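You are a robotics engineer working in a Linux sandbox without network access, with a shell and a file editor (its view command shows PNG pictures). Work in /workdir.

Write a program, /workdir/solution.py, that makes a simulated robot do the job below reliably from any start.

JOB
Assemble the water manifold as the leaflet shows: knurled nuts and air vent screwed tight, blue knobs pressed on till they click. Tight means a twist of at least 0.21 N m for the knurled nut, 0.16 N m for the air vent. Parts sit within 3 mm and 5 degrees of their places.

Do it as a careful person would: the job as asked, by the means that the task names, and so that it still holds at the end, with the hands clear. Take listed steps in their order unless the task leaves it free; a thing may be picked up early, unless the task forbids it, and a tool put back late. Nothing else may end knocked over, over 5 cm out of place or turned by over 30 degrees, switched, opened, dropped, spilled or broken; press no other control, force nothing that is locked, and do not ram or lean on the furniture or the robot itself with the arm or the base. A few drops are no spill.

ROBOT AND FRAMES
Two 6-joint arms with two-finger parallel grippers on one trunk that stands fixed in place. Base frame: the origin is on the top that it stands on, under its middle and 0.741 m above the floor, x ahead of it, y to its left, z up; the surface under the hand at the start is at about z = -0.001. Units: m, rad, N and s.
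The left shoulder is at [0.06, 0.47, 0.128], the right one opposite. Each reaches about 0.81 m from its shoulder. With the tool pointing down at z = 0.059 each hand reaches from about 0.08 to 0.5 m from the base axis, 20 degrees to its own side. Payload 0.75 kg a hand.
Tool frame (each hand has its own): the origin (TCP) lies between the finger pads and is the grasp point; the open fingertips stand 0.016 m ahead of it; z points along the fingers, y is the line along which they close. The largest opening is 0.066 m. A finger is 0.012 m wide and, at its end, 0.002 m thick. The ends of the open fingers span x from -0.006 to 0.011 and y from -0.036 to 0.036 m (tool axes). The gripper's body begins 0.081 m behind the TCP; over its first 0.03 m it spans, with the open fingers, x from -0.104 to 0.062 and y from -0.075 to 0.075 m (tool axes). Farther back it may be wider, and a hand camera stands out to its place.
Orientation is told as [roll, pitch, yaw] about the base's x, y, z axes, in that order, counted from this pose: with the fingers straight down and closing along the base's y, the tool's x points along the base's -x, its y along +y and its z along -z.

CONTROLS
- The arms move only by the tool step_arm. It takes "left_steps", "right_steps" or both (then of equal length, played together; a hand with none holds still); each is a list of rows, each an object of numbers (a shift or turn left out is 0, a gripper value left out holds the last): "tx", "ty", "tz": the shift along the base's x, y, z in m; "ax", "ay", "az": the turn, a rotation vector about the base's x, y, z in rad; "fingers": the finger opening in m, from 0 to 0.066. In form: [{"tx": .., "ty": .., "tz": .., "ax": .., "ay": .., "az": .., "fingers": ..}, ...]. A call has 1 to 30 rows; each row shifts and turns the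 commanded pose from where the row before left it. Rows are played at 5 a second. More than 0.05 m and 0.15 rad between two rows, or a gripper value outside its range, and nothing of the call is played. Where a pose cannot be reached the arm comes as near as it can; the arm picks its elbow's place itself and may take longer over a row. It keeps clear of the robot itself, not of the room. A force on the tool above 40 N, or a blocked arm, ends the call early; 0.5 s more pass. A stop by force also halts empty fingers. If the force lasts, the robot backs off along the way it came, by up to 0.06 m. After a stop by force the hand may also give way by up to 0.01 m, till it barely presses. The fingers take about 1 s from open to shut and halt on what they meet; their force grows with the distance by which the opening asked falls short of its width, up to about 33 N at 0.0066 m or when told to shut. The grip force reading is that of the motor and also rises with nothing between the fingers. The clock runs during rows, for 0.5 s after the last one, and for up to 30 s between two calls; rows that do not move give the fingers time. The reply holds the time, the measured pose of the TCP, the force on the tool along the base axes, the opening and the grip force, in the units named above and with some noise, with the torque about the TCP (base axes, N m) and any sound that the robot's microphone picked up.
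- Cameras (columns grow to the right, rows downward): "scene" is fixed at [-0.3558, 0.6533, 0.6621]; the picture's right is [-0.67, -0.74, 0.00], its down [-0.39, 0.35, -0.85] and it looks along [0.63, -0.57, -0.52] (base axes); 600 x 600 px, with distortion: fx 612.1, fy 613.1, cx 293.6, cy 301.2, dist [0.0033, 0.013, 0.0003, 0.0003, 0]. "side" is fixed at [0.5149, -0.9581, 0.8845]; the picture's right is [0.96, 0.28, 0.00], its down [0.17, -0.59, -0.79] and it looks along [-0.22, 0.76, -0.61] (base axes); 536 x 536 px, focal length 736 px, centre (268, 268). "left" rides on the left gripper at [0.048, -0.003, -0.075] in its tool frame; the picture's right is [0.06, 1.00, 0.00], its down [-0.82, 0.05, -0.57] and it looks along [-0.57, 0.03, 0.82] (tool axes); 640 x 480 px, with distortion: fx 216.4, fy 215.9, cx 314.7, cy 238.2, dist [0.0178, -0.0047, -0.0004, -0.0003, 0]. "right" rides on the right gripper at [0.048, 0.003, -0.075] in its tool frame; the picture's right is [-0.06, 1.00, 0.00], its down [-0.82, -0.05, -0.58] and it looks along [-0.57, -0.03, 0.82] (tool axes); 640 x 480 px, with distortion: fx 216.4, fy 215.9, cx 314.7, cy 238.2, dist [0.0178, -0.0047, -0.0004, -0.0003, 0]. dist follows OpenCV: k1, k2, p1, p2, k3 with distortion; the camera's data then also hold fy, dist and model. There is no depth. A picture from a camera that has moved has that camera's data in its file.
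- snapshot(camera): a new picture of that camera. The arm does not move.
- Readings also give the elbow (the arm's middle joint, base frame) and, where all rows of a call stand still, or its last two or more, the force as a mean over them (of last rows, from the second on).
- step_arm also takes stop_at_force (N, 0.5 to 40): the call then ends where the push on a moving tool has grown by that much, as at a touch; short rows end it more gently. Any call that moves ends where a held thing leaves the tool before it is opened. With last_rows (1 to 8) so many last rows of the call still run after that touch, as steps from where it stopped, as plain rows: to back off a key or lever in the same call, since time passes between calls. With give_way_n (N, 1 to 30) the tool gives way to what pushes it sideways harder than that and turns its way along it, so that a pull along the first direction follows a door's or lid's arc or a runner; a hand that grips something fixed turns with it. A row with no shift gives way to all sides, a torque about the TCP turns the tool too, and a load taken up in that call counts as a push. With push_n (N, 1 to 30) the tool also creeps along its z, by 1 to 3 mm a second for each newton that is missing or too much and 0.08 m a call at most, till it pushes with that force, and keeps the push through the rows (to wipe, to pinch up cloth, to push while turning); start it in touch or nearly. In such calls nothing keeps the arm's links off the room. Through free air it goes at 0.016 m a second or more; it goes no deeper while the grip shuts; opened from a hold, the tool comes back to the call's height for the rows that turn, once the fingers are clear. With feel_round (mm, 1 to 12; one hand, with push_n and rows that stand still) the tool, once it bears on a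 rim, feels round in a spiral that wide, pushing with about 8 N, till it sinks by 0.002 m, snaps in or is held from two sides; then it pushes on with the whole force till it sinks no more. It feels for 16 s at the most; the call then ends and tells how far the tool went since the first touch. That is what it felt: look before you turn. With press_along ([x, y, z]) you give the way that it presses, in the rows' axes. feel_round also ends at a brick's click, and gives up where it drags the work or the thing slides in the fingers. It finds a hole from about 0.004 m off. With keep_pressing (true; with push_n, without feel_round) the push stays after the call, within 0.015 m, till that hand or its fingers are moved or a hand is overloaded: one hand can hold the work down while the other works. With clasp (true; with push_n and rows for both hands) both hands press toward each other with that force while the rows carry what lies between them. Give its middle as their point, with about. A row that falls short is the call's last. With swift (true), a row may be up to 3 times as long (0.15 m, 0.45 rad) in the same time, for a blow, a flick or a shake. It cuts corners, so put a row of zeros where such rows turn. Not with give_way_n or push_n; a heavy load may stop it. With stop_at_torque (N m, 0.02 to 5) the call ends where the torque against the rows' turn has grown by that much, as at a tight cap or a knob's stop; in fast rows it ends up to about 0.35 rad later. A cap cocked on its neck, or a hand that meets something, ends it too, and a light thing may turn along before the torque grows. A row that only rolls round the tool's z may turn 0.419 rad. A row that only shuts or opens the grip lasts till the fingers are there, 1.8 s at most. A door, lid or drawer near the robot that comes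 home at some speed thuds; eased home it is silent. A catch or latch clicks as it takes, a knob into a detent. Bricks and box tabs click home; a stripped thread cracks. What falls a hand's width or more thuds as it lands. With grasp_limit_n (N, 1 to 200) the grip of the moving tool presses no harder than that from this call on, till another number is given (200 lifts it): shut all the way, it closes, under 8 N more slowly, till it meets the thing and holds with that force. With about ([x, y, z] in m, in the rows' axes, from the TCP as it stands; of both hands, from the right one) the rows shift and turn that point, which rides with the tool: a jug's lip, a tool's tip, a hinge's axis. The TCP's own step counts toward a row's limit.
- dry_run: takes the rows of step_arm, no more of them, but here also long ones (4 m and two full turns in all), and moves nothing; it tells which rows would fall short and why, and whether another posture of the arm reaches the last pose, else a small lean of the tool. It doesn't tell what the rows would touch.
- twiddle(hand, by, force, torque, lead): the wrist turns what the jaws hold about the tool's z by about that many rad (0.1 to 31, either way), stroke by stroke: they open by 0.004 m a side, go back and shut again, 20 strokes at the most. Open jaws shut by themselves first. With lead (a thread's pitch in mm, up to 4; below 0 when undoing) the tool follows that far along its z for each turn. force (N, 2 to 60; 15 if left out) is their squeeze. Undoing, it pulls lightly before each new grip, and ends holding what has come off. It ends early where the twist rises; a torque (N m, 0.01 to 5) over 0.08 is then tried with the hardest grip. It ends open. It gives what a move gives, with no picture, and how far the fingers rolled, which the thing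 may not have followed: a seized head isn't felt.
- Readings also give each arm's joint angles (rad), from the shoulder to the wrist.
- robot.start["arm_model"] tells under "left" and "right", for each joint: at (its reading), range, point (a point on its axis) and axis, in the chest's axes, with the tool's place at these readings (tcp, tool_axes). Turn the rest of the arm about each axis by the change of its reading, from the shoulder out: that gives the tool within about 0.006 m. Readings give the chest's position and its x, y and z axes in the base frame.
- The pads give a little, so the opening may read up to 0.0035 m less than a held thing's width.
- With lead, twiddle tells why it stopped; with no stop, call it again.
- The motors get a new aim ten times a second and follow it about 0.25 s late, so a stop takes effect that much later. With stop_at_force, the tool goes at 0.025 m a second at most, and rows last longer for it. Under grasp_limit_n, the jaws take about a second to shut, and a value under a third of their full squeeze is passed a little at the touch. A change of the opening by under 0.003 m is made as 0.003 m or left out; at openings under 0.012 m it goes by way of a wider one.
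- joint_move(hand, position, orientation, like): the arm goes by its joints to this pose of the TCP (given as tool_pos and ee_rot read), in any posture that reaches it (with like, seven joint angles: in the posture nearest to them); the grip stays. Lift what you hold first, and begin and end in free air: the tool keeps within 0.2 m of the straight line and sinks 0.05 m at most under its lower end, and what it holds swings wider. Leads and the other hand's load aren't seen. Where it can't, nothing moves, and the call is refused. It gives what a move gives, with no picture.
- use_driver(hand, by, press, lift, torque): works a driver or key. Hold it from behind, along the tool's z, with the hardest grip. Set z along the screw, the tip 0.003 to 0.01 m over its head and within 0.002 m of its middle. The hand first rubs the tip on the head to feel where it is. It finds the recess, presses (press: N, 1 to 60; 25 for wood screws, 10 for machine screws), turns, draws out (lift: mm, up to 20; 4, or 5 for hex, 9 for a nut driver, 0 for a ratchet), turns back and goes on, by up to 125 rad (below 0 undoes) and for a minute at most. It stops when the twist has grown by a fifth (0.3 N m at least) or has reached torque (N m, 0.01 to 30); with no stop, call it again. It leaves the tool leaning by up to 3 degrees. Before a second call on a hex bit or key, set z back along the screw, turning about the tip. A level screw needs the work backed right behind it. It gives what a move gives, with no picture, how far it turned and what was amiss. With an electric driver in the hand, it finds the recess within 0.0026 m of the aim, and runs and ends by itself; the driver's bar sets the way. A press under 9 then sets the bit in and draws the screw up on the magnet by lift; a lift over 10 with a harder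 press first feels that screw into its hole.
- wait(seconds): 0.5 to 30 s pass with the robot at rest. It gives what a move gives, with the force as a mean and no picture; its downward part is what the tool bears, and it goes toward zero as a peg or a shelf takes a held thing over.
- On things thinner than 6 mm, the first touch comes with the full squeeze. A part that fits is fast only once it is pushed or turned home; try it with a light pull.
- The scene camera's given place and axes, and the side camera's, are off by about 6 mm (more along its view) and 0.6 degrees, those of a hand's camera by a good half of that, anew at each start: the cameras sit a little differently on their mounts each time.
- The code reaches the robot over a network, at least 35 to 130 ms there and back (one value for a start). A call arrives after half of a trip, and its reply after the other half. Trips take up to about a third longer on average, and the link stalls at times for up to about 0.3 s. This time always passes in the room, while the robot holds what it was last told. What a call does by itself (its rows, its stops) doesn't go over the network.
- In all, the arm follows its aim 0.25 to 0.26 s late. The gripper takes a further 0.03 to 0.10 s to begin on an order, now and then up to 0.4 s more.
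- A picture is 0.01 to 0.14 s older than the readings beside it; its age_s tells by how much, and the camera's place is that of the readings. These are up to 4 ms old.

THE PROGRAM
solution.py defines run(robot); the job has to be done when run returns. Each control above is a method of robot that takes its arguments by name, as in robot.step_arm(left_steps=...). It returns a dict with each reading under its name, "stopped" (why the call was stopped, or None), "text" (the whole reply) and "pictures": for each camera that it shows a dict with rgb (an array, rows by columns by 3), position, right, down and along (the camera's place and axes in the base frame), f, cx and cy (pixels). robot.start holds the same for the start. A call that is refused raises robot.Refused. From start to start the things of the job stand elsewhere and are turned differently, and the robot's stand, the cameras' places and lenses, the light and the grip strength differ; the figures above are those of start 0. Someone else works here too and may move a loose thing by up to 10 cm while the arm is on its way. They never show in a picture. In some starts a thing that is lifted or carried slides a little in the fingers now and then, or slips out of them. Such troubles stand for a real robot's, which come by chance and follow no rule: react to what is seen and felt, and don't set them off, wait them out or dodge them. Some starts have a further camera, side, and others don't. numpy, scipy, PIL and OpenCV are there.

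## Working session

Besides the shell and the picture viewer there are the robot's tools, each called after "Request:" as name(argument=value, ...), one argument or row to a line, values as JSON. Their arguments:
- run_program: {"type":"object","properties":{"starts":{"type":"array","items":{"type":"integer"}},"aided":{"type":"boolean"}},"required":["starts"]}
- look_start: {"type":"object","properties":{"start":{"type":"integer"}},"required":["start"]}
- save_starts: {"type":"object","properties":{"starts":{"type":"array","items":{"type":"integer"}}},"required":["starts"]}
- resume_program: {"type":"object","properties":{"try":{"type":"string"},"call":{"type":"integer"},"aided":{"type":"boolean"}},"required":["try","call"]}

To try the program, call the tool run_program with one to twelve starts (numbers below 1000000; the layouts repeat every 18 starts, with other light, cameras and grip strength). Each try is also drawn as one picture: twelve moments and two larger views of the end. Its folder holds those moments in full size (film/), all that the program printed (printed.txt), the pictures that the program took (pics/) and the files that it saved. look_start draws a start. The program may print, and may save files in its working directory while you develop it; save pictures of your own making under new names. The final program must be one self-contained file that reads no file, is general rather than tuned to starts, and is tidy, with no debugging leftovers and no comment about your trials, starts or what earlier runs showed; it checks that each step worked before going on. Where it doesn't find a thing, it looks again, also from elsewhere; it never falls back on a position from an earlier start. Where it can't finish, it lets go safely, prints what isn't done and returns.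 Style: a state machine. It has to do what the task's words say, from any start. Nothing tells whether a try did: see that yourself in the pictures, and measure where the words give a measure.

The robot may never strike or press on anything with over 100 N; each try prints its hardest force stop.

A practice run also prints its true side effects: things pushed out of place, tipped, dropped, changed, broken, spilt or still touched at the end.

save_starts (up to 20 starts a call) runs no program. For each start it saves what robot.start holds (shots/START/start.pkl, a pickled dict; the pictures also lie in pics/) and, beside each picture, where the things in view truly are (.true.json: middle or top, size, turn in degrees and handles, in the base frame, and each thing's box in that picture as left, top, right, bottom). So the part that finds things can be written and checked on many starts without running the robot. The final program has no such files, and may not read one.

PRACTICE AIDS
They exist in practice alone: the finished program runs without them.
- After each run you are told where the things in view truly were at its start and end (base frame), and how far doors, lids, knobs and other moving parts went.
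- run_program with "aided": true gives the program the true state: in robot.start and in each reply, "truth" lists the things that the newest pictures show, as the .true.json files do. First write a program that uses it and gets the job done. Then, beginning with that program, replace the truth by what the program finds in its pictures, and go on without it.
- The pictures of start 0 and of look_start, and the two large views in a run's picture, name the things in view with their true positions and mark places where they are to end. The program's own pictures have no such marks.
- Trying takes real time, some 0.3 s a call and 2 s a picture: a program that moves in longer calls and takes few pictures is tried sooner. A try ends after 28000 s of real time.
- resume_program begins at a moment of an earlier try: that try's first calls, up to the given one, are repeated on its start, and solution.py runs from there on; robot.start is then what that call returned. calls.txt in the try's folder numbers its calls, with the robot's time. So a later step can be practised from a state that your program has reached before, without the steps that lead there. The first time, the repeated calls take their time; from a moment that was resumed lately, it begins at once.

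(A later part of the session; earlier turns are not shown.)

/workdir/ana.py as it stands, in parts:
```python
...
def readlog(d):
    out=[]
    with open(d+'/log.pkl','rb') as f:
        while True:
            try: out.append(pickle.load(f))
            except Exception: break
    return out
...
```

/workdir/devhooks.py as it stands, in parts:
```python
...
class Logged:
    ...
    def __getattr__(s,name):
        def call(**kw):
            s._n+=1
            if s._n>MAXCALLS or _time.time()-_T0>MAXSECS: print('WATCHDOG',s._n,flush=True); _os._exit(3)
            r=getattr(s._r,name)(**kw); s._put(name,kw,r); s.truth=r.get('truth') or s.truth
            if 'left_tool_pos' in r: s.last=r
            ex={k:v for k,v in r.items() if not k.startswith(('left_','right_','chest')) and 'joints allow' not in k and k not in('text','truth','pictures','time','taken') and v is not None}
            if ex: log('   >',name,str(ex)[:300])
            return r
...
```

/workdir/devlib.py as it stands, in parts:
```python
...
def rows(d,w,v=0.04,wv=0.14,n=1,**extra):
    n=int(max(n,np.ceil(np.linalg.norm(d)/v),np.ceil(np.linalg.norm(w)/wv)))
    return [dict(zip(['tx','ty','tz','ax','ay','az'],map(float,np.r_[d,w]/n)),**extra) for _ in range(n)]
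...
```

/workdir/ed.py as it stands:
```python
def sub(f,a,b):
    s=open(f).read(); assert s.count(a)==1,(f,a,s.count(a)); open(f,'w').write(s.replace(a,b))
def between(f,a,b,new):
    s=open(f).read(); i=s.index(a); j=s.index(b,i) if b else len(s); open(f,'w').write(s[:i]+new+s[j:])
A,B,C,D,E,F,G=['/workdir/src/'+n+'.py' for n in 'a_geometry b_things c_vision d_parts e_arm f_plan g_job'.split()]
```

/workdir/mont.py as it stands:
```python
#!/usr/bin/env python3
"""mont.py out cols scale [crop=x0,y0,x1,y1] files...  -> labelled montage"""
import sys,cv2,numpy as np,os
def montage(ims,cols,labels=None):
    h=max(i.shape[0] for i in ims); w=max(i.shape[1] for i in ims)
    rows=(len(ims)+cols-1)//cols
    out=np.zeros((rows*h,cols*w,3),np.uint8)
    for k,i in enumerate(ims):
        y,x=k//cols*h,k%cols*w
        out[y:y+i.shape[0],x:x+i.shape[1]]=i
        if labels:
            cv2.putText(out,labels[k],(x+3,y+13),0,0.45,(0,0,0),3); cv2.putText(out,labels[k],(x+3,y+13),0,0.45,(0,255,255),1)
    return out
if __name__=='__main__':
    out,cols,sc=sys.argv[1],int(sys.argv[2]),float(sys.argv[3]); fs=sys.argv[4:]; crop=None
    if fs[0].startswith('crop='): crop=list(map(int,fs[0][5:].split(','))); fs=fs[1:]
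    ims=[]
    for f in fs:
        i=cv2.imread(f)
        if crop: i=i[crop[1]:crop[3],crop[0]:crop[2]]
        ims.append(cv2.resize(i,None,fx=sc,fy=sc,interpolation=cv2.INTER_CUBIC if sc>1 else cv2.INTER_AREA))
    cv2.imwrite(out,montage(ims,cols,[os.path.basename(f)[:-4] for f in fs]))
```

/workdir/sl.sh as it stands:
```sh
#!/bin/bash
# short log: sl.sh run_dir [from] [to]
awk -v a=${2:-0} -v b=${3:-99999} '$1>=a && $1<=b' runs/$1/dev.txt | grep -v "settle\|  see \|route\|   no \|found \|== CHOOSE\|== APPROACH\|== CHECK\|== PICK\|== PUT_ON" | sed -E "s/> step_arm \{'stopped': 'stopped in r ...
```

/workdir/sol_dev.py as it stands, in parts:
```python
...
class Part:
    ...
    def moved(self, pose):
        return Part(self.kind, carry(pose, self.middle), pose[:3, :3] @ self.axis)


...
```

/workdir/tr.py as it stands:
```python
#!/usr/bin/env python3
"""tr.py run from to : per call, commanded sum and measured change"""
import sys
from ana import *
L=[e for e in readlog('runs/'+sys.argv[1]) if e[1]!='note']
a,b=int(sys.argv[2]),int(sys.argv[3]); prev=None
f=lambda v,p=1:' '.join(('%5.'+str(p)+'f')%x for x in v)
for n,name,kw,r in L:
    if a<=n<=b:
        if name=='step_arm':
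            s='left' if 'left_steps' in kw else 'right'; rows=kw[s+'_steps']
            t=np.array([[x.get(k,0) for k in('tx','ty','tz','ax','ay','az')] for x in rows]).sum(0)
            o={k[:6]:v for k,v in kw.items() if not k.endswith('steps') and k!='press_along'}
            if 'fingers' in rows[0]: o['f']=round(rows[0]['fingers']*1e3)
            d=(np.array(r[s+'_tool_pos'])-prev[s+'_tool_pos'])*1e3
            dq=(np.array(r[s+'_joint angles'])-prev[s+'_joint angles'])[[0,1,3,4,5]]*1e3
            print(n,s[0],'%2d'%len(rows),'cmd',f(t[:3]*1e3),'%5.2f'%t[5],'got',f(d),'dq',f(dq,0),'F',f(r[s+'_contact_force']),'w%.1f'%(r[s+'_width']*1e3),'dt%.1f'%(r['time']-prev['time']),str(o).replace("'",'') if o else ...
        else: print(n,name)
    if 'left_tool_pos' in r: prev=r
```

```bash
cd /workdir; W=150 ./sl.sh 018_start29 | head -90; grep -c REFUSED runs/018_*/dev.txt
```

```text
0 == ORIENT t0 real 0 cpu 0
8 == SURVEY t18 real 16 cpu 1
22 move r insert [-162.4 82.6 14.5] t0 -> ASIDE [32.5 -92.5 22.5] cost 13.0 pitch 22 lean 22/22 open 29
24 again: unseen 0.73 err[0.9 1.2 0.5] t0/0
30 width 11.5 33.4 [2.5 -0.3 13.7]
31 == SET_ASIDE t63 real 63 cpu 5
34 held 0.53 [1.1 0.0 15.9] change [-1.4 0.0 2.2] 2.7 err[-1.0 0.8 -2.0] t3/0
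41 move l insert [-216.8 213.9 0.5] t104 -> seat 100 cost 11.5 pitch 67 lean 36/67 open 29
45 again 0.59 err[-0.3 2.2 -0.5] t104/104 err[0.1 0.9 -0.5] t104/104 brass 114 q 0.57 shows 1.00 rival 0.70 valve insert 0
52 width 11.5 33.2 [1.0 -0.2 11.8]
57 held 0.40 [1.9 -0.1 11.8] change [1.0 -0.1 0.0] 10.7 err[-0.4 1.1 1.8] t10/6
59 held 0.42 [1.8 -0.2 11.8] change [-0.1 -0.0 -0.0] -0.1 err[-0.5 1.4 1.1] t0/4
62 proud [0.7 -0.7 1.4] [-4.6 4.3 12.1]
68 CHECK valve insert 0.65 level 81.3 False err[0.1 0.9 1.1] t6/3
68 == PRESS_HOME t151 real 154 cpu 7
74 > the force on the tool passed its limit at 40 N (the readings are from after the stop), 'stops so far': '1, the hardest at 40 N'
75 > joint_move {'stops so far': '1, the hardest at 40 N'}
75 lean 16 [0.4 0. 3. ] [-0.6 0.4 -3.8]
76 > step_arm {'stops so far': '1, the hardest at 40 N'}
77 > step_arm {'stops so far': '1, the hardest at 40 N'}
78 > step_arm {'stops so far': '1, the hardest at 40 N'}
79 > step_arm {'stops so far': '1, the hardest at 40 N'}
80 > step_arm {'stops so far': '1, the hardest at 40 N'}
81 CHECK valve insert 0.58 level 71.8 True err[1.0 1.5 -1.5] t2/0
81 move r insert [35.0 -92.5 22.5] t0 -> seat -80 cost 1.4 pitch 0 lean 0/0 open 29
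82 > step_arm {'stops so far': '1, the hardest at 40 N'}
83 > step_arm {'stops so far': '1, the hardest at 40 N'}
84 > step_arm {'stops so far': '1, the hardest at 40 N'}
85 > step_arm {'stops so far': '1, the hardest at 40 N'}
86 again 0.73 err[-0.8 0.1 0.5] t0/0 err[0.2 0.5 0.5] t1/0 brass 103 q 0.49 shows 1.00 rival -0.26 valve insert 104
87 > step_arm {'stops so far': '1, the hardest at 40 N'}
88 > step_arm {'stops so far': '1, the hardest at 40 N'}
89 > step_arm {'stops so far': '1, the hardest at 40 N'}
90 > step_arm {'stops so far': '1, the hardest at 40 N'}
91 > step_arm {'stops so far': '1, the hardest at 40 N'}
92 > step_arm {'stops so far': '1, the hardest at 40 N'}
93 > step_arm {'stops so far': '1, the hardest at 40 N'}
94 > step_arm {'stops so far': '1, the hardest at 40 N'}
95 > step_arm {'stops so far': '1, the hardest at 40 N'}
96 > step_arm {'stops so far': '1, the hardest at 40 N'}
96 width 11.5 32.8 [3.3 -0.3 12.0]
97 > step_arm {'stops so far': '1, the hardest at 40 N'}
98 > step_arm {'stops so far': '1, the hardest at 40 N'}
99 held 0.49 [4.6 -0.1 11.6] change [1.3 -0.1 -0.5] -1.3 err[-0.6 1.3 0.1] t1/0
100 > step_arm {'stops so far': '1, the hardest at 40 N'}
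101 > step_arm {'stops so far': '1, the hardest at 40 N'}
102 > step_arm {'stops so far': '1, the hardest at 40 N'}
103 > step_arm {'stops so far': '1, the hardest at 40 N'}
103 proud [-0.5 0.4 0.4] [ 0. -3.1 11.9]
103 == PRESS_HOME t207 real 226 cpu 8
104 > step_arm {'stops so far': '1, the hardest at 40 N'}
105 > the force on the tool passed its limit at 41 N (the readings are from after the stop), 'stops so far': '2, the hardest at 41 N'
106 > joint_move {'stops so far': '2, the hardest at 41 N'}
106 lean 16 [0.7 0.5 3.4] [0.5 -0.5 -3.6]
107 > step_arm {'stops so far': '2, the hardest at 41 N'}
108 > step_arm {'stops so far': '2, the hardest at 41 N'}
109 > step_arm {'stops so far': '2, the hardest at 41 N'}
110 > step_arm {'stops so far': '2, the hardest at 41 N'}
111 > step_arm {'stops so far': '2, the hardest at 41 N'}
112 CHECK valve insert 0.56 level 70.8 True err[0.4 1.3 -2.1] t3/0
112 move l insert [-87.7 241.1 22.5] t0 -> seat 40 cost 1.4 pitch 0 lean 0/0 open 29
113 > step_arm {'stops so far': '2, the hardest at 41 N'}
114 > step_arm {'stops so far': '2, the hardest at 41 N'}
115 > step_arm {'stops so far': '2, the hardest at 41 N'}
116 again 0.70 err[0.3 1.7 0.5] t0/0 err[0.9 0.9 0.5] t0/0 brass 123 q 0.46 shows 1.00 rival 0.71 valve insert 104
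117 > step_arm {'stops so far': '2, the hardest at 41 N'}
118 > step_arm {'stops so far': '2, the hardest at 41 N'}
119 > step_arm {'stops so far': '2, the hardest at 41 N'}
120 > step_arm {'stops so far': '2, the hardest at 41 N'}
121 > step_arm {'stops so far': '2, the hardest at 41 N'}
122 > step_arm {'stops so far': '2, the hardest at 41 N'}
123 > step_arm {'stops so far': '2, the hardest at 41 N'}
124 > step_arm {'stops so far': '2, the hardest at 41 N'}
125 > step_arm {'stops so far': '2, the hardest at 41 N'}
126 > step_arm {'stops so far': '2, the hardest at 41 N'}
126 width 11.5 32.9 [3.9 -0.3 14.2]
127 > step_arm {'stops so far': '2, the hardest at 41 N'}
128 > step_arm {'stops so far': '2, the hardest at 41 N'}
129 held 0.49 [4.7 -0.3 12.8] change [0.9 -0.3 -1.4] -1.5 err[-1.2 0.3 1.5] t1/1
130 > step_arm {'stops so far': '2, the hardest at 41 N'}
131 > step_arm {'stops so far': '2, the hardest at 41 N'}
131 proud [0.5 -0.8 1.1] [-0.3 -2.5 14.2]
131 == PRESS_HOME t254 real 291 cpu 9
132 > step_arm {'stops so far': '2, the hardest at 41 N'}
133 > the force on the tool passed its limit at 40 N (the readings are from after the stop), 'stops so far': '3, the hardest at 41 N'
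134 > joint_move {'stops so far': '3, the hardest at 41 N'}
134 lean 16 [-0.2 1.2 3.1] [1.8 0.6 -3.5]
135 > step_arm {'stops so far': '3, the hardest at 41 N'}
136 > step_arm {'stops so far': '3, the hardest at 41 N'}
137 > step_arm {'stops so far': '3, the hardest at 41 N'}
runs/018_start18/dev.txt:0
runs/018_start20/dev.txt:0
runs/018_start23/dev.txt:0
runs/018_start29/dev.txt:0
```

```bash
cd /workdir && sed -i "s/'time','taken')/'time','taken','stops so far')/" devhooks.py && sed -i "s/| grep -v \"settle/| grep -v \"{'stops so\\\\|settle/" sl.sh && W=120 ./sl.sh 018_start29 134 | head -60; python3 tr.py 018_start29 100 108;  python3 tr.py 018_start29 130 136
```

```text
134 lean 16 [-0.2 1.2 3.1] [1.8 0.6 -3.5]
140 CHECK valve insert 0.57 level 72.1 True err[0.8 0.2 -0.7] t2/0
140 move l insert [147.3 111.1 22.5] t0 -> seat -20 cost 2.9 pitch 0 lean 0/0 open 29
142 again 0.65 err[0.1 0.6 0.5] t0/0 err[0.2 0.6 0.4] t0/0 brass 116 q 0.43 shows 1.00 rival 0.27 valve insert 104
149 width 11.5 33.2 [3.7 0.0 12.7]
152 held 0.39 [1.9 -0.2 17.9] change [-1.9 -0.2 5.2] 4.8 err[0.8 0.8 -4.0] t6/1
154 held 0.43 [3.5 -0.3 14.0] change [1.6 -0.1 -3.9] -5.2 err[-0.4 1.1 -0.6] t5/5
156 held 0.47 [3.6 -0.3 14.4] change [0.1 -0.0 0.3] 1.3 err[-0.9 0.3 -0.4] t1/1
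160 proud [0.2 -0.5 -1.6] [ 1. -6.5 12.8]
160 == PRESS_HOME t295 real 350 cpu 10
162 > the force on the tool passed its limit at 40 N (the readings are from after the stop), 'stops so far': '4, the har
163 lean 16 [-0.3 2.4 -4.4] [0.9 0.9 -3.8]
169 CHECK valve insert 0.63 level 71.7 True err[-0.2 0.8 -1.8] t3/0
169 move l ed nut [154.1 246.5 7.0] t23 -> ASIDE [50.0 77.5 8.0] cost 13.6 pitch 29 lean 7/29 open 48
172 again 0.88 err[1.6 0.4 0.5] t23/26 err[1.1 0.6 0.1] t25/26 brass 800 q 0.76 shows 1.00 rival 0.81 knurled nut 60
179 width 30.4 32.8 [2.5 -0.1 12.4]
180 == SET_ASIDE t328 real 397 cpu 12
183 held 0.91 [3.7 -0.1 12.1] change [1.1 -0.1 -0.3] -1.2 err[0.0 0.6 -0.2] t1/1
190 move r ed nut [153.9 -68.7 6.9] t30 -> ASIDE [50.0 -87.5 8.0] cost 14.4 pitch 29 lean 7/29 open 48
195 again 0.86 err[0.5 -1.3 0.8] t23/30 err[1.1 -1.5 0.2] t21/30 brass 862 q 0.90 shows 1.00 rival 0.72 knurled nut 149
205 width 31.1 33.1 [3.2 0.2 14.1]
206 == SET_ASIDE t380 real 462 cpu 14
209 held 0.95 [3.3 -0.1 12.7] change [0.1 -0.1 -1.4] -4.5 err[-2.0 0.2 0.8] t5/9
218 move l ed nut [36.8 237.9 8.0] t0 -> seat 100 cost 1.3 pitch 0 lean 0/0 open 48
223 again 0.73 err[1.0 -0.1 -0.0] t0/0 err[0.8 0.7 -0.2] t0/0 brass 875 q 0.95 shows 1.00 rival 0.88 knurled nut 180
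229 width 30.8 32.8 [3.8 -0.3 13.2]
232 held 0.90 [3.8 -0.1 12.4] change [-0.0 -0.1 -0.8] -0.2 err[0.1 0.9 -0.2] t1/0
234 proud [-0.6 0.0 0.8] [ 1.3 -0.3 16.2]
235 == SCREW t436 real 542 cpu 16
243 stroke 5.59 of 5.6 False w 30.8 [0.1 0.1 2.1] [-0.8 0.7 -0.9] 0.02
248 stroke 5.58 of 11.2 False w 31.7 [0.6 -0.5 1.8] [ 0.5 -0.5 0.2] 0.01
253 stroke 5.60 of 16.8 False w 30.8 [-0.2 0.5 1.0] [0.3 1.5 0.3] 0.07
258 > the torque grew by the amount asked, 'stops so far': '4, the hardest at 41 N'
259 stroke 3.14 of 19.9 False w 31.0 [0.2 -0.2 1.0] [-1.2 -0.1 -1.2] -0.03
264 > the torque grew by the amount asked, 'stops so far': '4, the hardest at 41 N'
265 stroke 0.12 of 20.0 True w 30.4 [0.1 0.6 1.0] [ 0.5 3.3 -0.4] 0.05
270 CHECK knurled nut 0.83 level 64.4 True err[0.5 1.2 1.4] t0/0
270 move r ed nut [50.0 -87.5 8.0] t0 -> seat -80 cost 2.0 pitch 0 lean 0/0 open 48
275 again 0.88 err[-0.2 0.5 0.0] t0/0 err[0.2 0.2 0.2] t0/0 brass 719 q 0.81 shows 1.00 rival 0.68 knurled nut 180
283 width 31.1 33.1 [3.3 -0.2 12.6]
286 held 0.79 [4.5 -0.1 12.4] change [1.3 -0.1 -0.2] 0.4 err[-1.2 1.1 0.4] t1/1
288 held 0.78 [4.5 -0.2 12.5] change [-0.1 -0.0 0.1] -0.4 err[-0.6 1.6 1.1] t0/1
293 proud [0.2 -0.1 5.7] [-0.5 -5.4 22.6]
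294 > SANK [0.0004, -0.0008, -0.0105], 'stops so far': '4, the hardest at 41 N'
295 proud [1.4 -1.1 -4.7] [ 0.9 1.4 -1. ]
296 == SCREW t550 real 776 cpu 17
304 stroke 5.59 of 5.6 False w 30.8 [0.3 1.0 0.9] [1.8 4. 0.2] 0.01
309 stroke 5.59 of 11.2 False w 31.7 [0.2 -0.8 0.7] [-0.1 -2.2 -0.8] 0.08
314 stroke 5.59 of 16.8 False w 31.3 [0.6 -0.9 0.7] [ 0.2 -1.5 0.9] 0.07
319 > the held thing left the tool, 'stops so far': '4, the hardest at 41 N'
320 stroke 5.23 of 22.0 False w 22.9 [-6.3 6.1 1.5] [ 0.2 0.2 -0.5] 0.07
100 r  3 cmd   1.7   2.2 -11.0  0.02 got   2.6   1.9 -10.3 dq     0    15    16    -9   -38 F   1.3   2.2   3.1 w11.5 dt1.3  
101 r  2 cmd  -2.0  -0.6  -0.0 -0.02 got  -2.0   0.4  -0.6 dq     0     0     0    10     0 F   0.7   1.4   2.1 w11.5 dt1.0  
102 r  2 cmd   1.2  -0.6   0.0  0.00 got   0.8  -1.3  -1.6 dq     0     4     1    -7     2 F   0.5   0.3   2.1 w11.5 dt0.9  
103 r  6 cmd   0.3   1.4 -16.0  0.00 got  -0.3   0.9  -9.3 dq     2     9    23     0   -41 F   0.0  -3.1  11.9 w11.5 dt1.8  
104 r  1 cmd   0.0   0.0   0.0  0.00 got   0.1   0.2  -1.0 dq     0     1     0     0    -3 F  -1.2  -2.8  10.7 w12.2 dt1.2 {grasp_: 6, f: 0} 
105 r  4 cmd  -3.1 -18.8 -30.6 -0.00 got  -0.2  -1.2  -8.3 dq    -3    14    14     6   -18 F   0.5  -0.3   6.6 w12.2 dt1.6  STOP
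106 joint_move
107 r  2 cmd  -0.0   0.0  -0.0  0.00 got   0.0   0.0   0.0 dq     0     0     0     0     0 F   0.2   2.2   3.0 w12.2 dt0.9  
108 r  1 cmd   0.0   0.0   0.0  0.00 got   0.0   0.1   0.1 dq     0     0     0     0     0 F  -0.5   0.4  -1.3 w23.2 dt1.0 {grasp_: 200, f: 24} 
130 l  4 cmd   4.6   2.3   7.3 -0.01 got   2.8   0.8  -7.7 dq    -7    -4    31     0   -39 F   2.3 -11.6   0.6 w11.5 dt1.5  
131 l  7 cmd   0.5   0.8 -39.1  0.00 got   1.0  -0.7 -13.5 dq    -2    13    26     1   -43 F  -0.3  -2.5  14.2 w11.5 dt2.0  
132 l  1 cmd   0.0   0.0   0.0  0.00 got  -0.1  -0.1  -1.9 dq     0     0     7    -1    -9 F  -0.4   2.1   7.4 w12.2 dt1.2 {grasp_: 6, f: 0} 
133 l  5 cmd  -5.4  18.9 -44.1 -0.01 got  -0.6   0.8  -9.4 dq     3    14     9    -7   -10 F   0.8   0.2   5.1 w12.4 dt1.6  STOP
134 joint_move
135 l  2 cmd   0.0   0.0  -0.0  0.00 got   0.0   0.0   0.0 dq     0     0     0     0     0 F  -0.3   0.7   2.3 w12.4 dt0.9  
136 l  1 cmd   0.0   0.0   0.0  0.00 got   0.0   0.1   0.1 dq     0     0     0     0     0 F   0.4  -0.3   0.3 w23.4 dt1.0 {grasp_: 200, f: 24} 
```

```bash
cd /workdir && ls -d runs/014*; python3 tr.py $(basename $(ls -d runs/014* | head -1)) 0 400 | cut -c1-125 | awk 'NR>3' | head -48
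```

```text
runs/014_start0
3 l  4 cmd   0.1   1.1 -39.7 -0.01 got  -1.2   1.5 -39.4 dq     0    30    93    -1  -122 F   1.0  -1.0   2.7 w65.9 dt1.3  
4 dry_run
5 l  2 cmd   0.0   0.0   0.0  0.00 got   0.0   0.0  -0.1 dq     0     0     0     0     0 F   1.3  -1.0   3.6 w65.9 dt1.0  
6 dry_run
7 l  9 cmd   0.0   0.0   0.0 -3.10 got  -1.2   2.2  -4.0 dq     1    12    -3    -4    16 F  -5.1   7.8  -0.8 w65.9 dt2.4  
8 dry_run
9 l 24 cmd   0.0   0.0   0.0  3.10 got   1.1  -2.1  -0.2 dq     0     0     0     0   -13 F   2.8  -3.2   1.7 w65.9 dt5.4  
10 dry_run
11 l  4 cmd   2.9  -2.4  61.7  0.02 got   1.0  -2.2  45.7 dq    -1   -45   -91     5   121 F  -0.3  -0.2  -4.6 w65.9 dt1.4  
12 l  4 cmd   0.2   1.2 -54.8 -0.01 got   0.7   0.8 -36.0 dq    -2    24    87     2  -122 F   0.8  -2.5   3.3 w65.9 dt1.4  
13 dry_run
14 l  1 cmd   0.0   0.0   0.0  0.00 got   0.1  -0.2   0.0 dq     0     0     0     0     0 F   1.5  -1.8   4.1 w0.0 dt1.6 {gr
15 dry_run
16 l  1 cmd   0.0   0.0   0.0  0.00 got   0.1   0.0   0.0 dq     0     0     0     0    -2 F   0.4  -2.2   3.4 w30.1 dt1.2 {g
17 dry_run
18 l  2 cmd   0.0   0.0   0.0  0.00 got   0.0   0.0   0.0 dq     0     0     0     0     0 F   0.8  -1.8   4.1 w30.1 dt1.0  
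19 dry_run
20 l  9 cmd   0.0   0.0   0.0 -3.10 got   0.0   2.9  -2.7 dq    -4    13    -9    -3    23 F  -4.6   6.6   0.2 w30.1 dt2.4  
21 dry_run
22 l 24 cmd   0.0   0.0   0.0  3.10 got   1.7  -2.1  -0.1 dq     2     0     2    -2   -14 F   2.4  -2.1   2.8 w30.1 dt5.4  
23 dry_run
24 l  4 cmd  -3.0  -3.1  54.8  0.00 got  -3.3  -1.3  39.0 dq     5   -37   -80     7   118 F  -0.3   0.4  -4.2 w30.1 dt1.4  
25 l  4 cmd   0.9   1.1 -54.9 -0.00 got   0.7  -0.9 -34.4 dq    -1    28    78     2  -115 F   1.0  -2.1   3.8 w30.1 dt1.3  
26 dry_run
27 l  5 cmd   0.0   0.0 -10.0  0.00 got   0.2  -0.7  -9.5 dq     0    12    14     0   -28 F   1.3  -1.0   3.3 w30.1 dt1.7 {s
28 dry_run
29 l  2 cmd   0.0   0.0   0.0  0.00 got  -0.2   0.4  -1.2 dq     0     0     4     0    -5 F   1.8  -2.3   2.9 w30.1 dt1.0  
30 dry_run
31 l  9 cmd   0.0   0.0   0.0 -3.10 got  -1.0   1.5  -2.8 dq     1     5     0    -4     9 F  -1.6   2.9   1.4 w30.1 dt2.4  
32 dry_run
33 l 24 cmd   0.0   0.0   0.0  3.10 got   0.5  -1.6  -1.6 dq     0     2     3     0   -14 F   1.9  -2.7   2.2 w30.1 dt5.4  
34 dry_run
35 l  5 cmd   4.3   0.7  67.8  0.01 got   3.0   0.9  52.5 dq    -7   -42  -117     0   164 F  -0.4   0.3  -4.8 w30.1 dt1.6  
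36 l  4 cmd  -1.9   0.8 -56.4 -0.01 got   0.6   0.9 -36.6 dq     6    21    95   -12  -129 F   0.1  -0.4   3.2 w30.1 dt1.3  
37 dry_run
38 joint_move
39 dry_run
40 l  2 cmd   0.0   0.0   0.0  0.00 got  -0.2   0.3  -0.5 dq     0     0     2     0     0 F   0.9  -1.4   4.1 w30.1 dt1.0  
41 dry_run
42 l  9 cmd   0.0   0.0   0.0 -3.10 got  -1.1   0.4  -1.6 dq     3     0     5    -2    -6 F   2.1   0.4   2.1 w30.1 dt2.4  
43 dry_run
44 l 24 cmd   0.0   0.0   0.0  3.10 got  -0.6  -0.2  -0.1 dq     0     0     0     4     4 F  -1.0  -0.7   2.0 w30.1 dt5.4  
45 dry_run
46 l  4 cmd   1.9  -3.6  64.0  0.02 got   0.7  -2.3  45.9 dq     0   -40   -96     1   126 F  -0.9  -0.3  -5.3 w30.1 dt1.5  
47 l  4 cmd   0.1   2.3 -55.4 -0.00 got   0.9   0.1 -35.8 dq    -3    24    86     4  -123 F   0.0  -1.5   3.6 w30.1 dt1.3  
48 dry_run
49 l  1 cmd   0.0   0.0   0.0  0.00 got   0.1  -0.1  -0.5 dq     0     0     2     0    -3 F   0.4   0.0   2.8 w0.0 dt1.2 {gr
50 l  6 cmd  -2.0   1.1 -72.6 -0.01 got  -0.4   1.8 -71.2 dq     0    98   104    -2  -192 F   0.2  -1.7   3.5 w0.0 dt1.7  
```

```bash
cd /workdir && python3 tr.py 014_start0 51 400 | grep -v dry | cut -c1-118 | head -34; grep -h -A3 "== PRESS" runs/018_start{18,20,23}/dev.txt | grep -c . ; grep -h "lean [0-9]* \[" runs/018_*/dev.txt
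```

```text
52 l  8 cmd   0.0   0.0   0.0  0.00 got   0.0   0.1  -6.8 dq     0    11     9     0   -21 F   1.6  -2.1   5.2 w0.0 dt
54 wait
56 l  2 cmd   0.0   0.0   0.0  0.00 got   0.0   0.0   0.0 dq     0     0     0     0     0 F   1.7   0.1   5.2 w0.0 dt
58 l  8 cmd   0.0   0.0   0.0  0.00 got   0.0   0.1   0.0 dq    -2    -2     3     0    -5 F  -0.4   2.4  16.5 w0.0 dt
60 wait
62 l  2 cmd   0.0   0.0   0.0  0.00 got   0.0   0.0   0.0 dq     0     0     0     0     0 F   0.2   0.6  15.5 w0.0 dt
64 l  1 cmd   0.0   0.0   0.0  0.00 got   0.4  -0.4   0.2 dq     0     0     0     2    -2 F   2.2  -3.0   0.6 w19.8 d
66 l  2 cmd   0.0   0.0   0.0  0.00 got   0.0   0.0   0.0 dq     0     0     0     0     0 F   2.3  -2.5   1.2 w19.8 d
68 l  3 cmd   0.0   0.0   5.0  0.00 got  -0.8   0.2   0.0 dq     2     0     0    -2     4 F  -0.1   0.6   3.1 w19.8 d
70 l  3 cmd   0.0   0.0   5.0  0.00 got  -1.6   1.7  -0.3 dq     0     0     0     0    12 F  -1.7   1.1   0.1 w19.8 d
72 l  3 cmd   0.0   0.0   5.0  0.00 got  -1.6   2.1   0.4 dq     2     0     0     0    12 F  -2.7   4.0  -0.8 w19.8 d
74 l  3 cmd   0.0   0.0   5.0  0.00 got  -0.6   0.7   1.3 dq     0     0    -5     0    16 F  -1.7   3.7  -2.8 w19.8 d
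76 l  3 cmd   0.0   0.0   5.0  0.00 got  -0.7   0.9   1.3 dq     0     0    -5     0    14 F  -0.8   1.2  -4.4 w19.8 d
78 l  3 cmd   0.0   0.0   5.0  0.00 got   0.1   0.0   3.3 dq     0    -4    -7     0    14 F  -0.4   0.8  -4.8 w19.8 d
80 l  6 cmd   6.3  -9.7  85.6  0.01 got   8.6 -13.6  85.0 dq     1  -108  -138    -2   167 F  -0.1  -0.1  -4.3 w19.8 d
82 l  9 cmd   0.0   0.0   0.0 -3.09 got   0.4   0.6   2.0 dq     0    -3     0    -5     2 F   1.2  -0.9  -4.0 w19.8 d
84 l 24 cmd   0.0   0.0   0.0  3.09 got  -0.5  -0.5   0.1 dq     2     0     0     4     0 F  -0.3   0.5  -2.6 w19.8 d
54
53   lean 16 [ 0.8 -1.3 -0.7] [-0.0 1.4 -12.4]
79   lean 16 [0.9 0.3 0.1] [-0.2 0.7 -3.8]
103   lean 16 [-0.3  5.4 -0.6] [0.5 0.4 -4.0]
76   lean 16 [1.8 1.9 1.9] [-0.9 -0.4 -3.5]
103   lean 16 [ 4.2 -5.8  3.4] [1.1 0.4 -3.6]
134   lean 16 [ 0.4  0.  -0.1] [0.5 0.5 -3.1]
156   lean 16 [-0.4  2.2  3.4] [-0.9 0.9 -3.2]
40   lean 16 [  9.4 -13.5  25.6] [-0.9 -0.1 0.5]
42   lean 23 [ 0.8 -1.  -2.6] [-0.9 0.1 -3.0]
66   lean 16 [ 0.6 -0.4  0.9] [0.6 0.3 -3.7]
116   lean 16 [  7.5 -17.4  32.2] [0.8 0.6 -4.0]
144   lean 16 [-2.7  4.5 -4.8] [0.4 0.2 -3.9]
75   lean 16 [0.4 0.  3. ] [-0.6 0.4 -3.8]
106   lean 16 [0.7 0.5 3.4] [0.5 -0.5 -3.6]
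134   lean 16 [-0.2  1.2  3.1] [1.8 0.6 -3.5]
163   lean 16 [-0.3  2.4 -4.4] [0.9 0.9 -3.8]
```

```bash
cd /workdir && cat > moved.py <<'E'
#!/usr/bin/env python3
"""moved.py run : when did the bar, the board or a loose part truly move?"""
import sys; from ana import *
for d in sys.argv[1:]:
  L=readlog('runs/'+d); last={}
  for n,name,kw,r in L:
    if name!='note' and r.get('truth') and (name in('snapshot','start')):
        for t in r['truth']:
            if t['name'] in('manifold bar','water manifold board'):
                c=np.array(t['centre'])*1e3; p=last.setdefault(t['name'],(n,c))
                if abs(c-p[1]).max()>1.5: print(d,p[0],'->',n,t['name'],(c-p[1]).round(),t['yaw']); last[t['name']]=(n,c)
                else: last[t['name']]=(n,p[1])
E
python3 moved.py 018_start{18,29,20,23} 017_start{18,21,23}; python3 tr.py 018_start29 316 330 | cut -c1-140; W=140 ./sl.sh 018_start18 40 150 | head -50
```

```text
018_start18 44 -> 59 manifold bar [ 0. 13.  0.] -93.0
018_start29 288 -> 330 manifold bar [-3. 43.  0.] -83.0
017_start18 115 -> 130 manifold bar [ 1. -2.  0.] -93.0
017_start21 258 -> 327 manifold bar [ 0. -2.  0.] -102.0
017_start23 151 -> 164 manifold bar [ 1. -2.  0.] -90.0
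017_start23 218 -> 230 water manifold board [ 1. -2.  0.] -90.0
316 r 14 cmd  -0.0  -0.0  -0.0  5.60 got  -0.8   0.0  -0.1 dq     0     0     0     4     2 F  -0.8  -1.2   0.7 w42.3 dt3.3  
317 r  1 cmd   0.0   0.0   0.0  0.00 got   0.8  -0.6   0.3 dq    -2     0     0     0     1 F   0.6  -4.2  -0.4 w31.1 dt1.6 {grasp_: 9, f: 0
318 r  2 cmd   0.0   0.0   0.0  0.00 got   0.0   0.0   0.0 dq     0     0     0     0     0 F  -1.2  -2.8  -0.1 w31.1 dt0.9  
319 r 19 cmd   0.0   0.0   0.0 -5.60 got  -6.1   7.3   0.5 dq    16     0    -3    14   -21 F   0.6   1.9   2.1 w22.9 dt6.8 {stop_a: 0.12} S
320 joint_move
321 r  1 cmd   0.0   0.0   0.0  0.00 got  -0.3  -0.1   0.0 dq     0     0     0     1     0 F  -0.3  -0.7  -0.9 w42.8 dt0.9 {grasp_: 200, f:
322 r 14 cmd  -0.0  -0.1  -0.0  5.22 got   0.2  -1.6   1.7 dq     0    -5     2    -5     4 F   0.0  -0.4   0.5 w42.8 dt3.4  
323 r  2 cmd   9.4  -4.2  -3.3 -0.02 got   6.1  -3.5  -0.9 dq   -16     5    -5    -8    16 F  -4.1  -8.3  -0.2 w42.7 dt0.9  
324 r  1 cmd   0.0   0.0   0.0  0.00 got   3.0  -0.6  -0.1 dq    -3     3    -2    -7     3 F   0.4  -2.4   0.3 w0.0 dt3.2 {grasp_: 9, f: 0}
325 r  1 cmd   0.0   0.0   0.0  0.00 got  -1.2   0.7   0.1 dq     0     0    -2     7     0 F  -1.0  -5.5  -0.6 w42.3 dt1.3 {grasp_: 200, f:
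326 r  7 cmd  -0.0  -0.5  68.0 -0.00 got   0.4   0.1  56.1 dq     2   -68  -110    -4   176 F  -0.9  -0.5  -5.5 w42.3 dt2.0  
327 r  1 cmd   0.0   0.0   0.0  0.00 got   0.3  -0.1   0.3 dq     0     0     0    -2     0 F   0.5   1.1  -3.6 w66.1 dt1.1 {grasp_: 200, f:
328 r 30 cmd  -1.2  -7.5   3.9 -2.80 got  -1.2  -5.1  18.6 dq    -4   -56     7     6    11 F  -0.5  -2.4   0.0 w66.1 dt6.9  
329 r 21 cmd   0.6   0.6 -22.6 -1.32 got   0.4   0.7 -20.8 dq    -2    54     4     3    -4 F   1.0   2.1   3.1 w66.1 dt4.8  
330 snapshot
44 CHECK valve insert 0.57 level 70.2 False (no truth)
44 == PRESS_HOME t89 real 95 cpu 6
52 > the force on the tool passed its limit at 41 N (the readings are from after the stop), 'stops so far': '1, the hardest at 41 N'
53 lean 16 [ 0.8 -1.3 -0.7] [-0.0 1.4 -12.4]
60 CHECK valve insert 0.56 level 70.5 True (no truth)
60 move l insert [-58.0 249.4 22.5] t0 -> seat 40 cost 1.3 pitch 0 lean 0/0 open 29
62 again 0.71 err[0.3 0.0 -0.5] t0/0 err[0.6 -0.6 -0.5] t0/0 brass 108 q 0.41 shows 1.00 rival 0.53 valve insert 104
70 width 11.6 33.5 [3.2 0.3 13.6]
74 held 0.51 [4.0 0.0 12.3] change [0.8 0.0 -1.4] -1.0 err[-0.4 -0.6 -0.4] t1/1
76 proud [0.2 0.4 -0.1] [0.6 1.5 9.9]
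76 == PRESS_HOME t140 real 170 cpu 8
78 > the force on the tool passed its limit at 41 N (the readings are from after the stop), 'stops so far': '2, the hardest at 41 N'
79 lean 16 [0.9 0.3 0.1] [-0.2 0.7 -3.8]
85 CHECK valve insert 0.62 level 69.6 True err[0.9 -1.1 -4.2] t3/0
85 move l insert [83.8 197.8 22.5] t0 -> seat -20 cost 1.6 pitch 0 lean 0/0 open 29
87 again 0.52 err[-0.2 0.0 -0.5] t0/0 err[0.7 -0.9 -0.4] t0/0 brass 102 q 0.44 shows 1.00 rival -0.15 valve insert 104
95 width 11.6 32.7 [2.8 0.6 13.0]
98 held 0.48 [4.0 0.0 10.9] change [1.2 0.0 -2.1] -1.8 err[-0.8 -0.5 0.6] t2/1
100 proud [-0.2 -0.3 0.3] [ 0.3 -1.4 12.4]
100 == PRESS_HOME t177 real 225 cpu 9
102 > the force on the tool passed its limit at 40 N (the readings are from after the stop), 'stops so far': '3, the hardest at 41 N'
103 lean 16 [-0.3 5.4 -0.6] [0.5 0.4 -4.0]
109 CHECK valve insert 0.56 level 71.1 True err[0.5 -1.2 -2.3] t3/0
109 move l insert [-17.4 112.4 8.5] t104 -> ASIDE [45.0 -85.0 8.5] cost 23.3 pitch -127 lean 23/23 open 29
112 again 0.37 err[-0.9 -0.5 -0.5] t104/104 err[-0.1 -1.3 -0.5] t104/104 brass 335 q 0.68 shows 1.00 rival 0.56 knurled nut 90
118 width 18.4 32.8 [4.8 0.1 9.9]
119 TROUBLE the fingers missed the valve insert
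119 == RECOVER t209 real 278 cpu 10
121 == SURVEY t212 real 286 cpu 10
136 move l insert [-16.4 114.5 8.5] t104 -> ASIDE [-7.5 10.0 8.5] cost 32.0 pitch -120 lean 16/21 open 29
140 again 0.50 err[-0.6 -0.8 -0.5] t104/104 err[0.0 -1.2 -0.5] t104/104 brass 318 q 0.70 shows 1.00 rival 0.41 knurled nut 90
146 width 19.0 32.8 [4.5 0.0 11.6]
147 TROUBLE the fingers missed the valve insert
147 == RECOVER t275 real 347 cpu 16
149 == SURVEY t278 real 350 cpu 16
```

```bash
cd /workdir && W=170 ./sl.sh 018_start18 20 44; python3 tr.py 018_start18 34 42 | cut -c1-140; ls runs/018_start18/dbg | head -12 | tr '\n' ' '; python3 mont.py v/a.png 4 1 crop=0,0,640,400 runs/018_start18/dbg/{003*_held,0044_check,0112_hover}.jpg
```

```text
21 move l insert [-145.7 241.8 22.5] t0 -> seat 100 cost 1.2 pitch 0 lean 0/0 open 29
24 again 0.52 err[0.1 1.3 -0.5] t0/0 err[0.1 -0.2 -0.6] t0/0 brass 131 q 0.46 shows 1.00 rival 0.40 valve insert 108
32 width 11.6 32.9 [2.5 -0.1 13.2]
35 held 0.42 [-1.9 0.3 18.4] change [-4.4 0.3 5.2] 6.2 err[3.5 0.4 -6.8] t6/0
37 held 0.44 [-2.5 0.4 19.6] change [-0.6 0.1 1.2] 0.7 err[4.0 -0.1 -8.1] t1/6
39 proud [0.8 -0.5 -1.0] [ 1.1 -1.7 14.3]
44 CHECK valve insert 0.57 level 70.2 False (no truth)
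44 == PRESS_HOME t89 real 95 cpu 6
34 l 25 cmd  70.0 -143.7  19.5  1.25 got  70.5 -144.8  25.4 dq   -54   466  -653   -14   188 F  -1.8   5.8  -0.4 w11.6 dt5.7  
35 snapshot
36 l  3 cmd  -9.2   2.5   7.0 -0.00 got  -6.7   0.0  -3.0 dq    60   -33    63   -96   -75 F   3.0  -9.5  -1.1 w11.6 dt1.4  
37 snapshot
38 l  2 cmd  -1.2   0.1   0.2  0.00 got  -1.3   0.2  -0.9 dq     7    -2     7   -10    -7 F   4.2  -8.4   0.6 w11.6 dt1.2  
39 l  6 cmd  -0.1   0.3 -30.9 -0.00 got   0.7  -0.6 -12.3 dq     1     9    31    -9   -50 F   1.1  -1.7  14.3 w11.6 dt1.8  
40 l  1 cmd   0.0   0.0   0.0  0.00 got  -0.1  -0.1   0.0 dq     0     0     0     0     0 F  -0.1   1.7  -1.1 w23.5 dt1.8 {grasp_: 200, f: 
41 l  5 cmd  -0.4  -2.9  57.8 -0.01 got  -1.1   1.1  35.2 dq     2   -38   -71     9   111 F   1.8   0.4  -5.0 w23.5 dt1.6  
42 l  1 cmd   0.0   0.0   0.0  0.00 got  -0.8  -0.2   0.5 dq     0    -2     0     3     0 F   0.2  -0.6  -3.4 w66.0 dt1.2 {grasp_: 200, f: 
0024_hover.jpg 0035_held.jpg 0037_held.jpg 0044_check.jpg 0059_nobar.jpg 0060_check.jpg 0062_hover.jpg 0074_held.jpg 0085_check.jpg 0087_hover.jpg 0098_held.jpg 0109_check.jpg 
```

View /workdir/v/a.png

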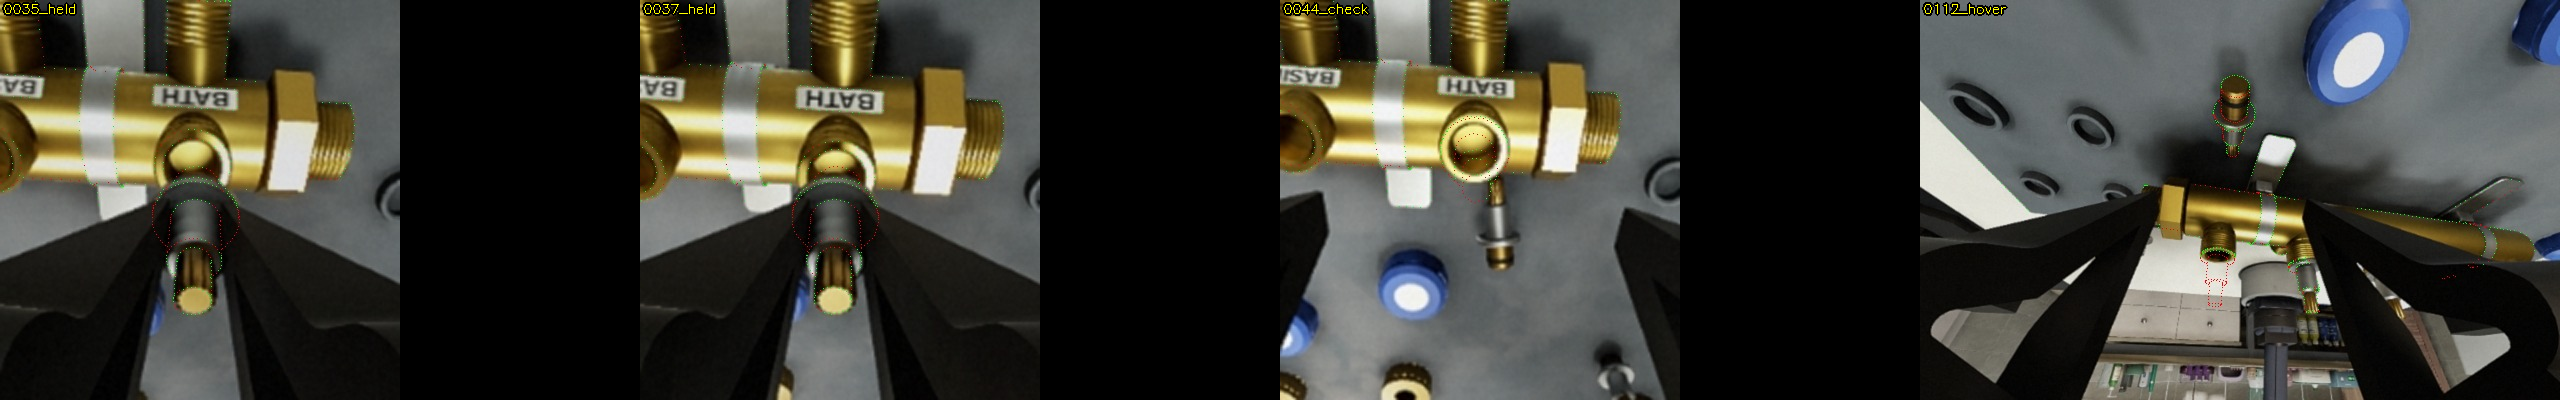

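```bash
cd /workdir
python3 - <<'E'
from ana import *
for n,name,kw,r in readlog('runs/018_start29'):
    if name=='step_arm' and n in(258,314,319): print(n,r['time'],[l for l in r['text'].split('\n') if not l.startswith(('left_','right_','chest','time'))])
E
grep -h "stroke" runs/018_start2[03]/dev.txt | grep -v "stroke 5.[56]" | cut -c1-110; grep -h "move" runs/018_start20/dev.txt | head -4; grep -h "move\|TROUBLE" runs/018_start23/dev.txt | head -9; grep -n "^31[6-9]" runs/018_start29/calls.txt | cut -c1-100
```

```text
258 486.4 ["left joints allow a turn about the tool's z of: [2.618, -3.316]", 'stops so far: 4, the hardest at 41 N', 'stopped in row 12 (left hand): the torque grew by the amount asked; the commanded pose is now the measured one']
314 588.4 ["right joints allow a turn about the tool's z of: [0.175, -5.76]", 'stops so far: 4, the hardest at 41 N']
319 601.9 ["right joints allow a turn about the tool's z of: [0.524, -5.411]", 'stops so far: 4, the hardest at 41 N', 'stopped in row 18 (right hand): the held thing left the tool; the commanded pose is now the measured one']
231   stroke 1.71 of 24.1 False w 29.0 [-7.4 2.3 1.6] [ 0.   2.  -0.4] -0.01
238   stroke 0.05 of 24.1 True w 30.5 [1.5 -0.7 0.9] [-0.5 -0.8  1.3] -0.02
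283   stroke 4.03 of 20.8 False w 31.0 [3.7 2.7 0.7] [-1.5  1.6 -0.1] -0.03
289   stroke 0.07 of 20.8 True w 31.0 [-0.3 0.2 1.0] [ 0.9 -0.6 -0.3] -0.01
211   stroke 4.58 of 21.3 False w 31.2 [1.1 1.2 2.2] [ 1.4 -2.8 -0.2] 0.0
217   stroke 0.06 of 21.4 True w 30.8 [-1.3 -0.7 0.3] [-0.6  1.2  2.3] 0.08
260   stroke 2.55 of 19.3 False w 31.2 [-1.4 1.5 -0.1] [ 0.1 -2.5  0.3] 0.09
266   stroke 0.03 of 19.3 True w 31.2 [0.8 -0.6 1.4] [-2.3  2.5  0.6] -0.03
314   stroke 5.22 of 27.6 False w 31.2 [1.1 -1.0 2.4] [-1.2  3.2 -2.3] 0.0
321   stroke 0.06 of 27.7 True w 31.0 [-1.1 -0.6 2.1] [-1.   3.9 -0.3] -0.02
21   move r insert [-209.1 -42.1 0.5] t104 -> ASIDE [-210.0 -110.0 0.5] cost 25.6 pitch -112 lean 16/8 open 29
41   move r insert [-37.5 -210.0 8.5] t104 -> seat -80 cost 14.4 pitch -75 lean 29/75 open 29
76    > joint_move {'stops so far': '1, the hardest at 41 N'}
82   move l insert [-69.4 210.7 22.5] t0 -> seat 100 cost 1.3 pitch 0 lean 0/0 open 29
22   move l insert [-163.1 254.0 14.5] t0 -> seat 100 cost 1.1 pitch 0 lean 0/0 open 29
42    > joint_move {'stops so far': '1, the hardest at 50 N'}
48   move l insert [-40.3 253.1 22.5] t0 -> seat 40 cost 1.3 pitch 0 lean 0/0 open 29
63    > joint_move {'stops so far': '1, the hardest at 50 N'}
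66    > joint_move {'stops so far': '2, the hardest at 50 N'}
72   move l insert [-133.2 192.1 22.5] t0 -> seat -20 cost 1.5 pitch 0 lean 0/0 open 29
74   move l insert [-127.9 193.7 23.1] t17 -> seat -20 cost 1.9 pitch 0 lean 17/0 open 29
76   move l insert [-131.3 192.9 22.4] t0 -> seat -20 cost 1.5 pitch 0 lean 0/0 open 29
78   move l insert [-127.3 194.0 23.1] t17 -> seat -20 cost 1.9 pitch 0 lean 17/0 open 29
316:316 592.6 s step_arm
317:317 594.2 s step_arm
318:318 595.1 s step_arm
319:319 601.9 s step_arm
```

```bash
cd /workdir && python3 - <<'E'
from ana import *
import re
for d in sorted(glob.glob('runs/01[78]_*')):
  prev=None
  for n,name,kw,r in readlog(d):
    if name=='note': continue
    if name=='step_arm' and 'stop_at_torque' in kw and r['stopped']:
        s='left' if 'left_steps' in kw else 'right'; rows=kw[s+'_steps']; k=int(re.search(r'in row (\d+)',r['text']).group(1))
        print(d[5:],n,kw['stop_at_torque'],'row',k,'cmd %.2f..%.2f'%(-(k-1)*rows[0]['az'],-k*rows[0]['az']),'got %.2f'%abs(r[s+'_joint angles'][6]-prev[s+'_joint angles'][6]),'Tz',prev[s+'_wrist_torque'][2],r[s+'_wrist_torque'][2],'grip',r[s+'_gripper_force'],'dt %.1f'%(r['time']-prev['time']-.2*k),r['stopped'][4:10])
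    if 'left_tool_pos' in r: prev=r
E
```

```text
017_start21 275 0.12 row 19 cmd 5.29..5.58 got 5.32 Tz 0.05 0.03 grip 9.2 dt 1.4 ped in
017_start21 316 0.12 row 8 cmd 2.07..2.36 got 1.98 Tz -0.01 -0.07 grip 6.8 dt 1.8 ped in
017_start21 322 0.3 row 8 cmd 0.27..0.31 got 0.26 Tz 0.07 0.05 grip 33.4 dt 2.0 ped in
017_start21 378 0.12 row 7 cmd 1.76..2.05 got 1.63 Tz -0.03 -0.08 grip 7.9 dt 0.6 ped in
017_start21 411 0.12 row 9 cmd 2.35..2.65 got 2.25 Tz 0.03 -0.13 grip 7.0 dt 2.1 ped in
017_start21 417 0.3 row 4 cmd 0.12..0.15 got 0.10 Tz 0.01 -0.11 grip 32.8 dt 1.0 ped in
017_start21 483 0.12 row 11 cmd 2.93..3.22 got 2.74 Tz 0.02 -0.08 grip 7.0 dt 2.6 ped in
017_start21 489 0.3 row 12 cmd 0.42..0.46 got 0.43 Tz 0.06 0.01 grip 32.5 dt 2.8 ped in
017_start21 554 0.12 row 17 cmd 4.70..4.99 got 4.55 Tz 0.02 -0.02 grip 3.3 dt 2.6 ped in
017_start21 561 0.3 row 4 cmd 0.12..0.15 got 0.08 Tz -0.01 -0.16 grip 33.0 dt 0.5 ped in
017_start21 642 0.12 row 13 cmd 3.52..3.81 got 3.45 Tz 0.01 -0.12 grip 6.9 dt 1.6 ped in
017_start21 648 0.25 row 5 cmd 0.15..0.19 got 0.12 Tz 0.0 -0.01 grip 32.4 dt 1.2 ped in
018_start20 230 0.12 row 7 cmd 1.77..2.06 got 1.71 Tz -0.04 -0.18 grip 6.8 dt 1.1 ped in
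018_start20 237 0.3 row 3 cmd 0.08..0.12 got 0.05 Tz 0.0 -0.2 grip 31.1 dt 0.7 ped in
018_start20 282 0.12 row 15 cmd 4.12..4.42 got 4.04 Tz 0.0 -0.11 grip 7.5 dt 2.6 ped in
018_start20 288 0.3 row 3 cmd 0.08..0.12 got 0.07 Tz 0.0 -0.11 grip 30.0 dt 1.0 ped in
018_start23 210 0.12 row 17 cmd 4.70..4.99 got 4.58 Tz -0.01 -0.13 grip 7.1 dt 2.9 ped in
018_start23 216 0.3 row 3 cmd 0.08..0.12 got 0.06 Tz 0.01 -0.11 grip 30.1 dt 0.8 ped in
018_start23 259 0.12 row 11 cmd 2.94..3.23 got 2.56 Tz 0.0 -0.06 grip 9.3 dt 0.5 ped in
018_start23 265 0.3 row 3 cmd 0.08..0.12 got 0.03 Tz 0.01 -0.23 grip 29.9 dt 0.5 ped in
018_start23 313 0.12 row 19 cmd 5.28..5.58 got 5.23 Tz 0.03 -0.04 grip 7.8 dt 3.4 ped in
018_start23 320 0.3 row 3 cmd 0.08..0.12 got 0.06 Tz 0.0 -0.17 grip 30.4 dt 0.7 ped in
018_start29 258 0.12 row 12 cmd 3.24..3.53 got 3.14 Tz -0.02 -0.02 grip 8.2 dt 2.5 ped in
018_start29 264 0.3 row 5 cmd 0.16..0.20 got 0.12 Tz 0.13 -0.01 grip 33.5 dt 0.8 ped in
018_start29 319 0.12 row 18 cmd 5.01..5.31 got 5.23 Tz 0.01 0.02 grip 8.2 dt 3.2 ped in
```

```bash
cd /workdir && python3 - <<'E'
from ana import *
for n,name,kw,r in readlog('runs/018_start29'):
    if name=='step_arm' and n==319: row=kw['right_steps'][0]
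a=np.array([row[k] for k in('ax','ay','az')]); a/=np.linalg.norm(a)
open('solution.py','w').write('''
A=%r
def rows(step,n,still=0): return [dict(ax=A[0]*step,ay=A[1]*step,az=A[2]*step)]*n+[dict(tz=0.0)]*still
def show(tag,r): print(tag,'q %%.2f'%%r['right_joint angles'][6],'T',r['right_wrist_torque'][2],'xy',[round(v*1e3) for v in r['right_tool_pos'][:2]],'w',r['right_width'],'S' if r['stopped'] else '')
def run(robot):
    for k in range(3):
        r=robot.step_arm(right_steps=rows(.3,6),stop_at_torque=.06); show('fast',r)
        if r['stopped']: break
    robot.step_arm(right_steps=[dict(fingers=0.0)],grasp_limit_n=200)
    for k in range(12):
        r=robot.step_arm(right_steps=rows(.025,1,2)); show('hard',r)
        if r['right_wrist_torque'][2]<-.33: break
    robot.step_arm(right_steps=[dict(fingers=0.04)]); robot.step_arm(right_steps=[dict(fingers=0.0)],grasp_limit_n=9)
    for k in range(6):
        r=robot.step_arm(right_steps=rows(.1,1,2)); show('slip',r)
    robot.step_arm(right_steps=[dict(fingers=0.04)])
'''%(a.tolist(),))
E
```

```text
(no output)
```

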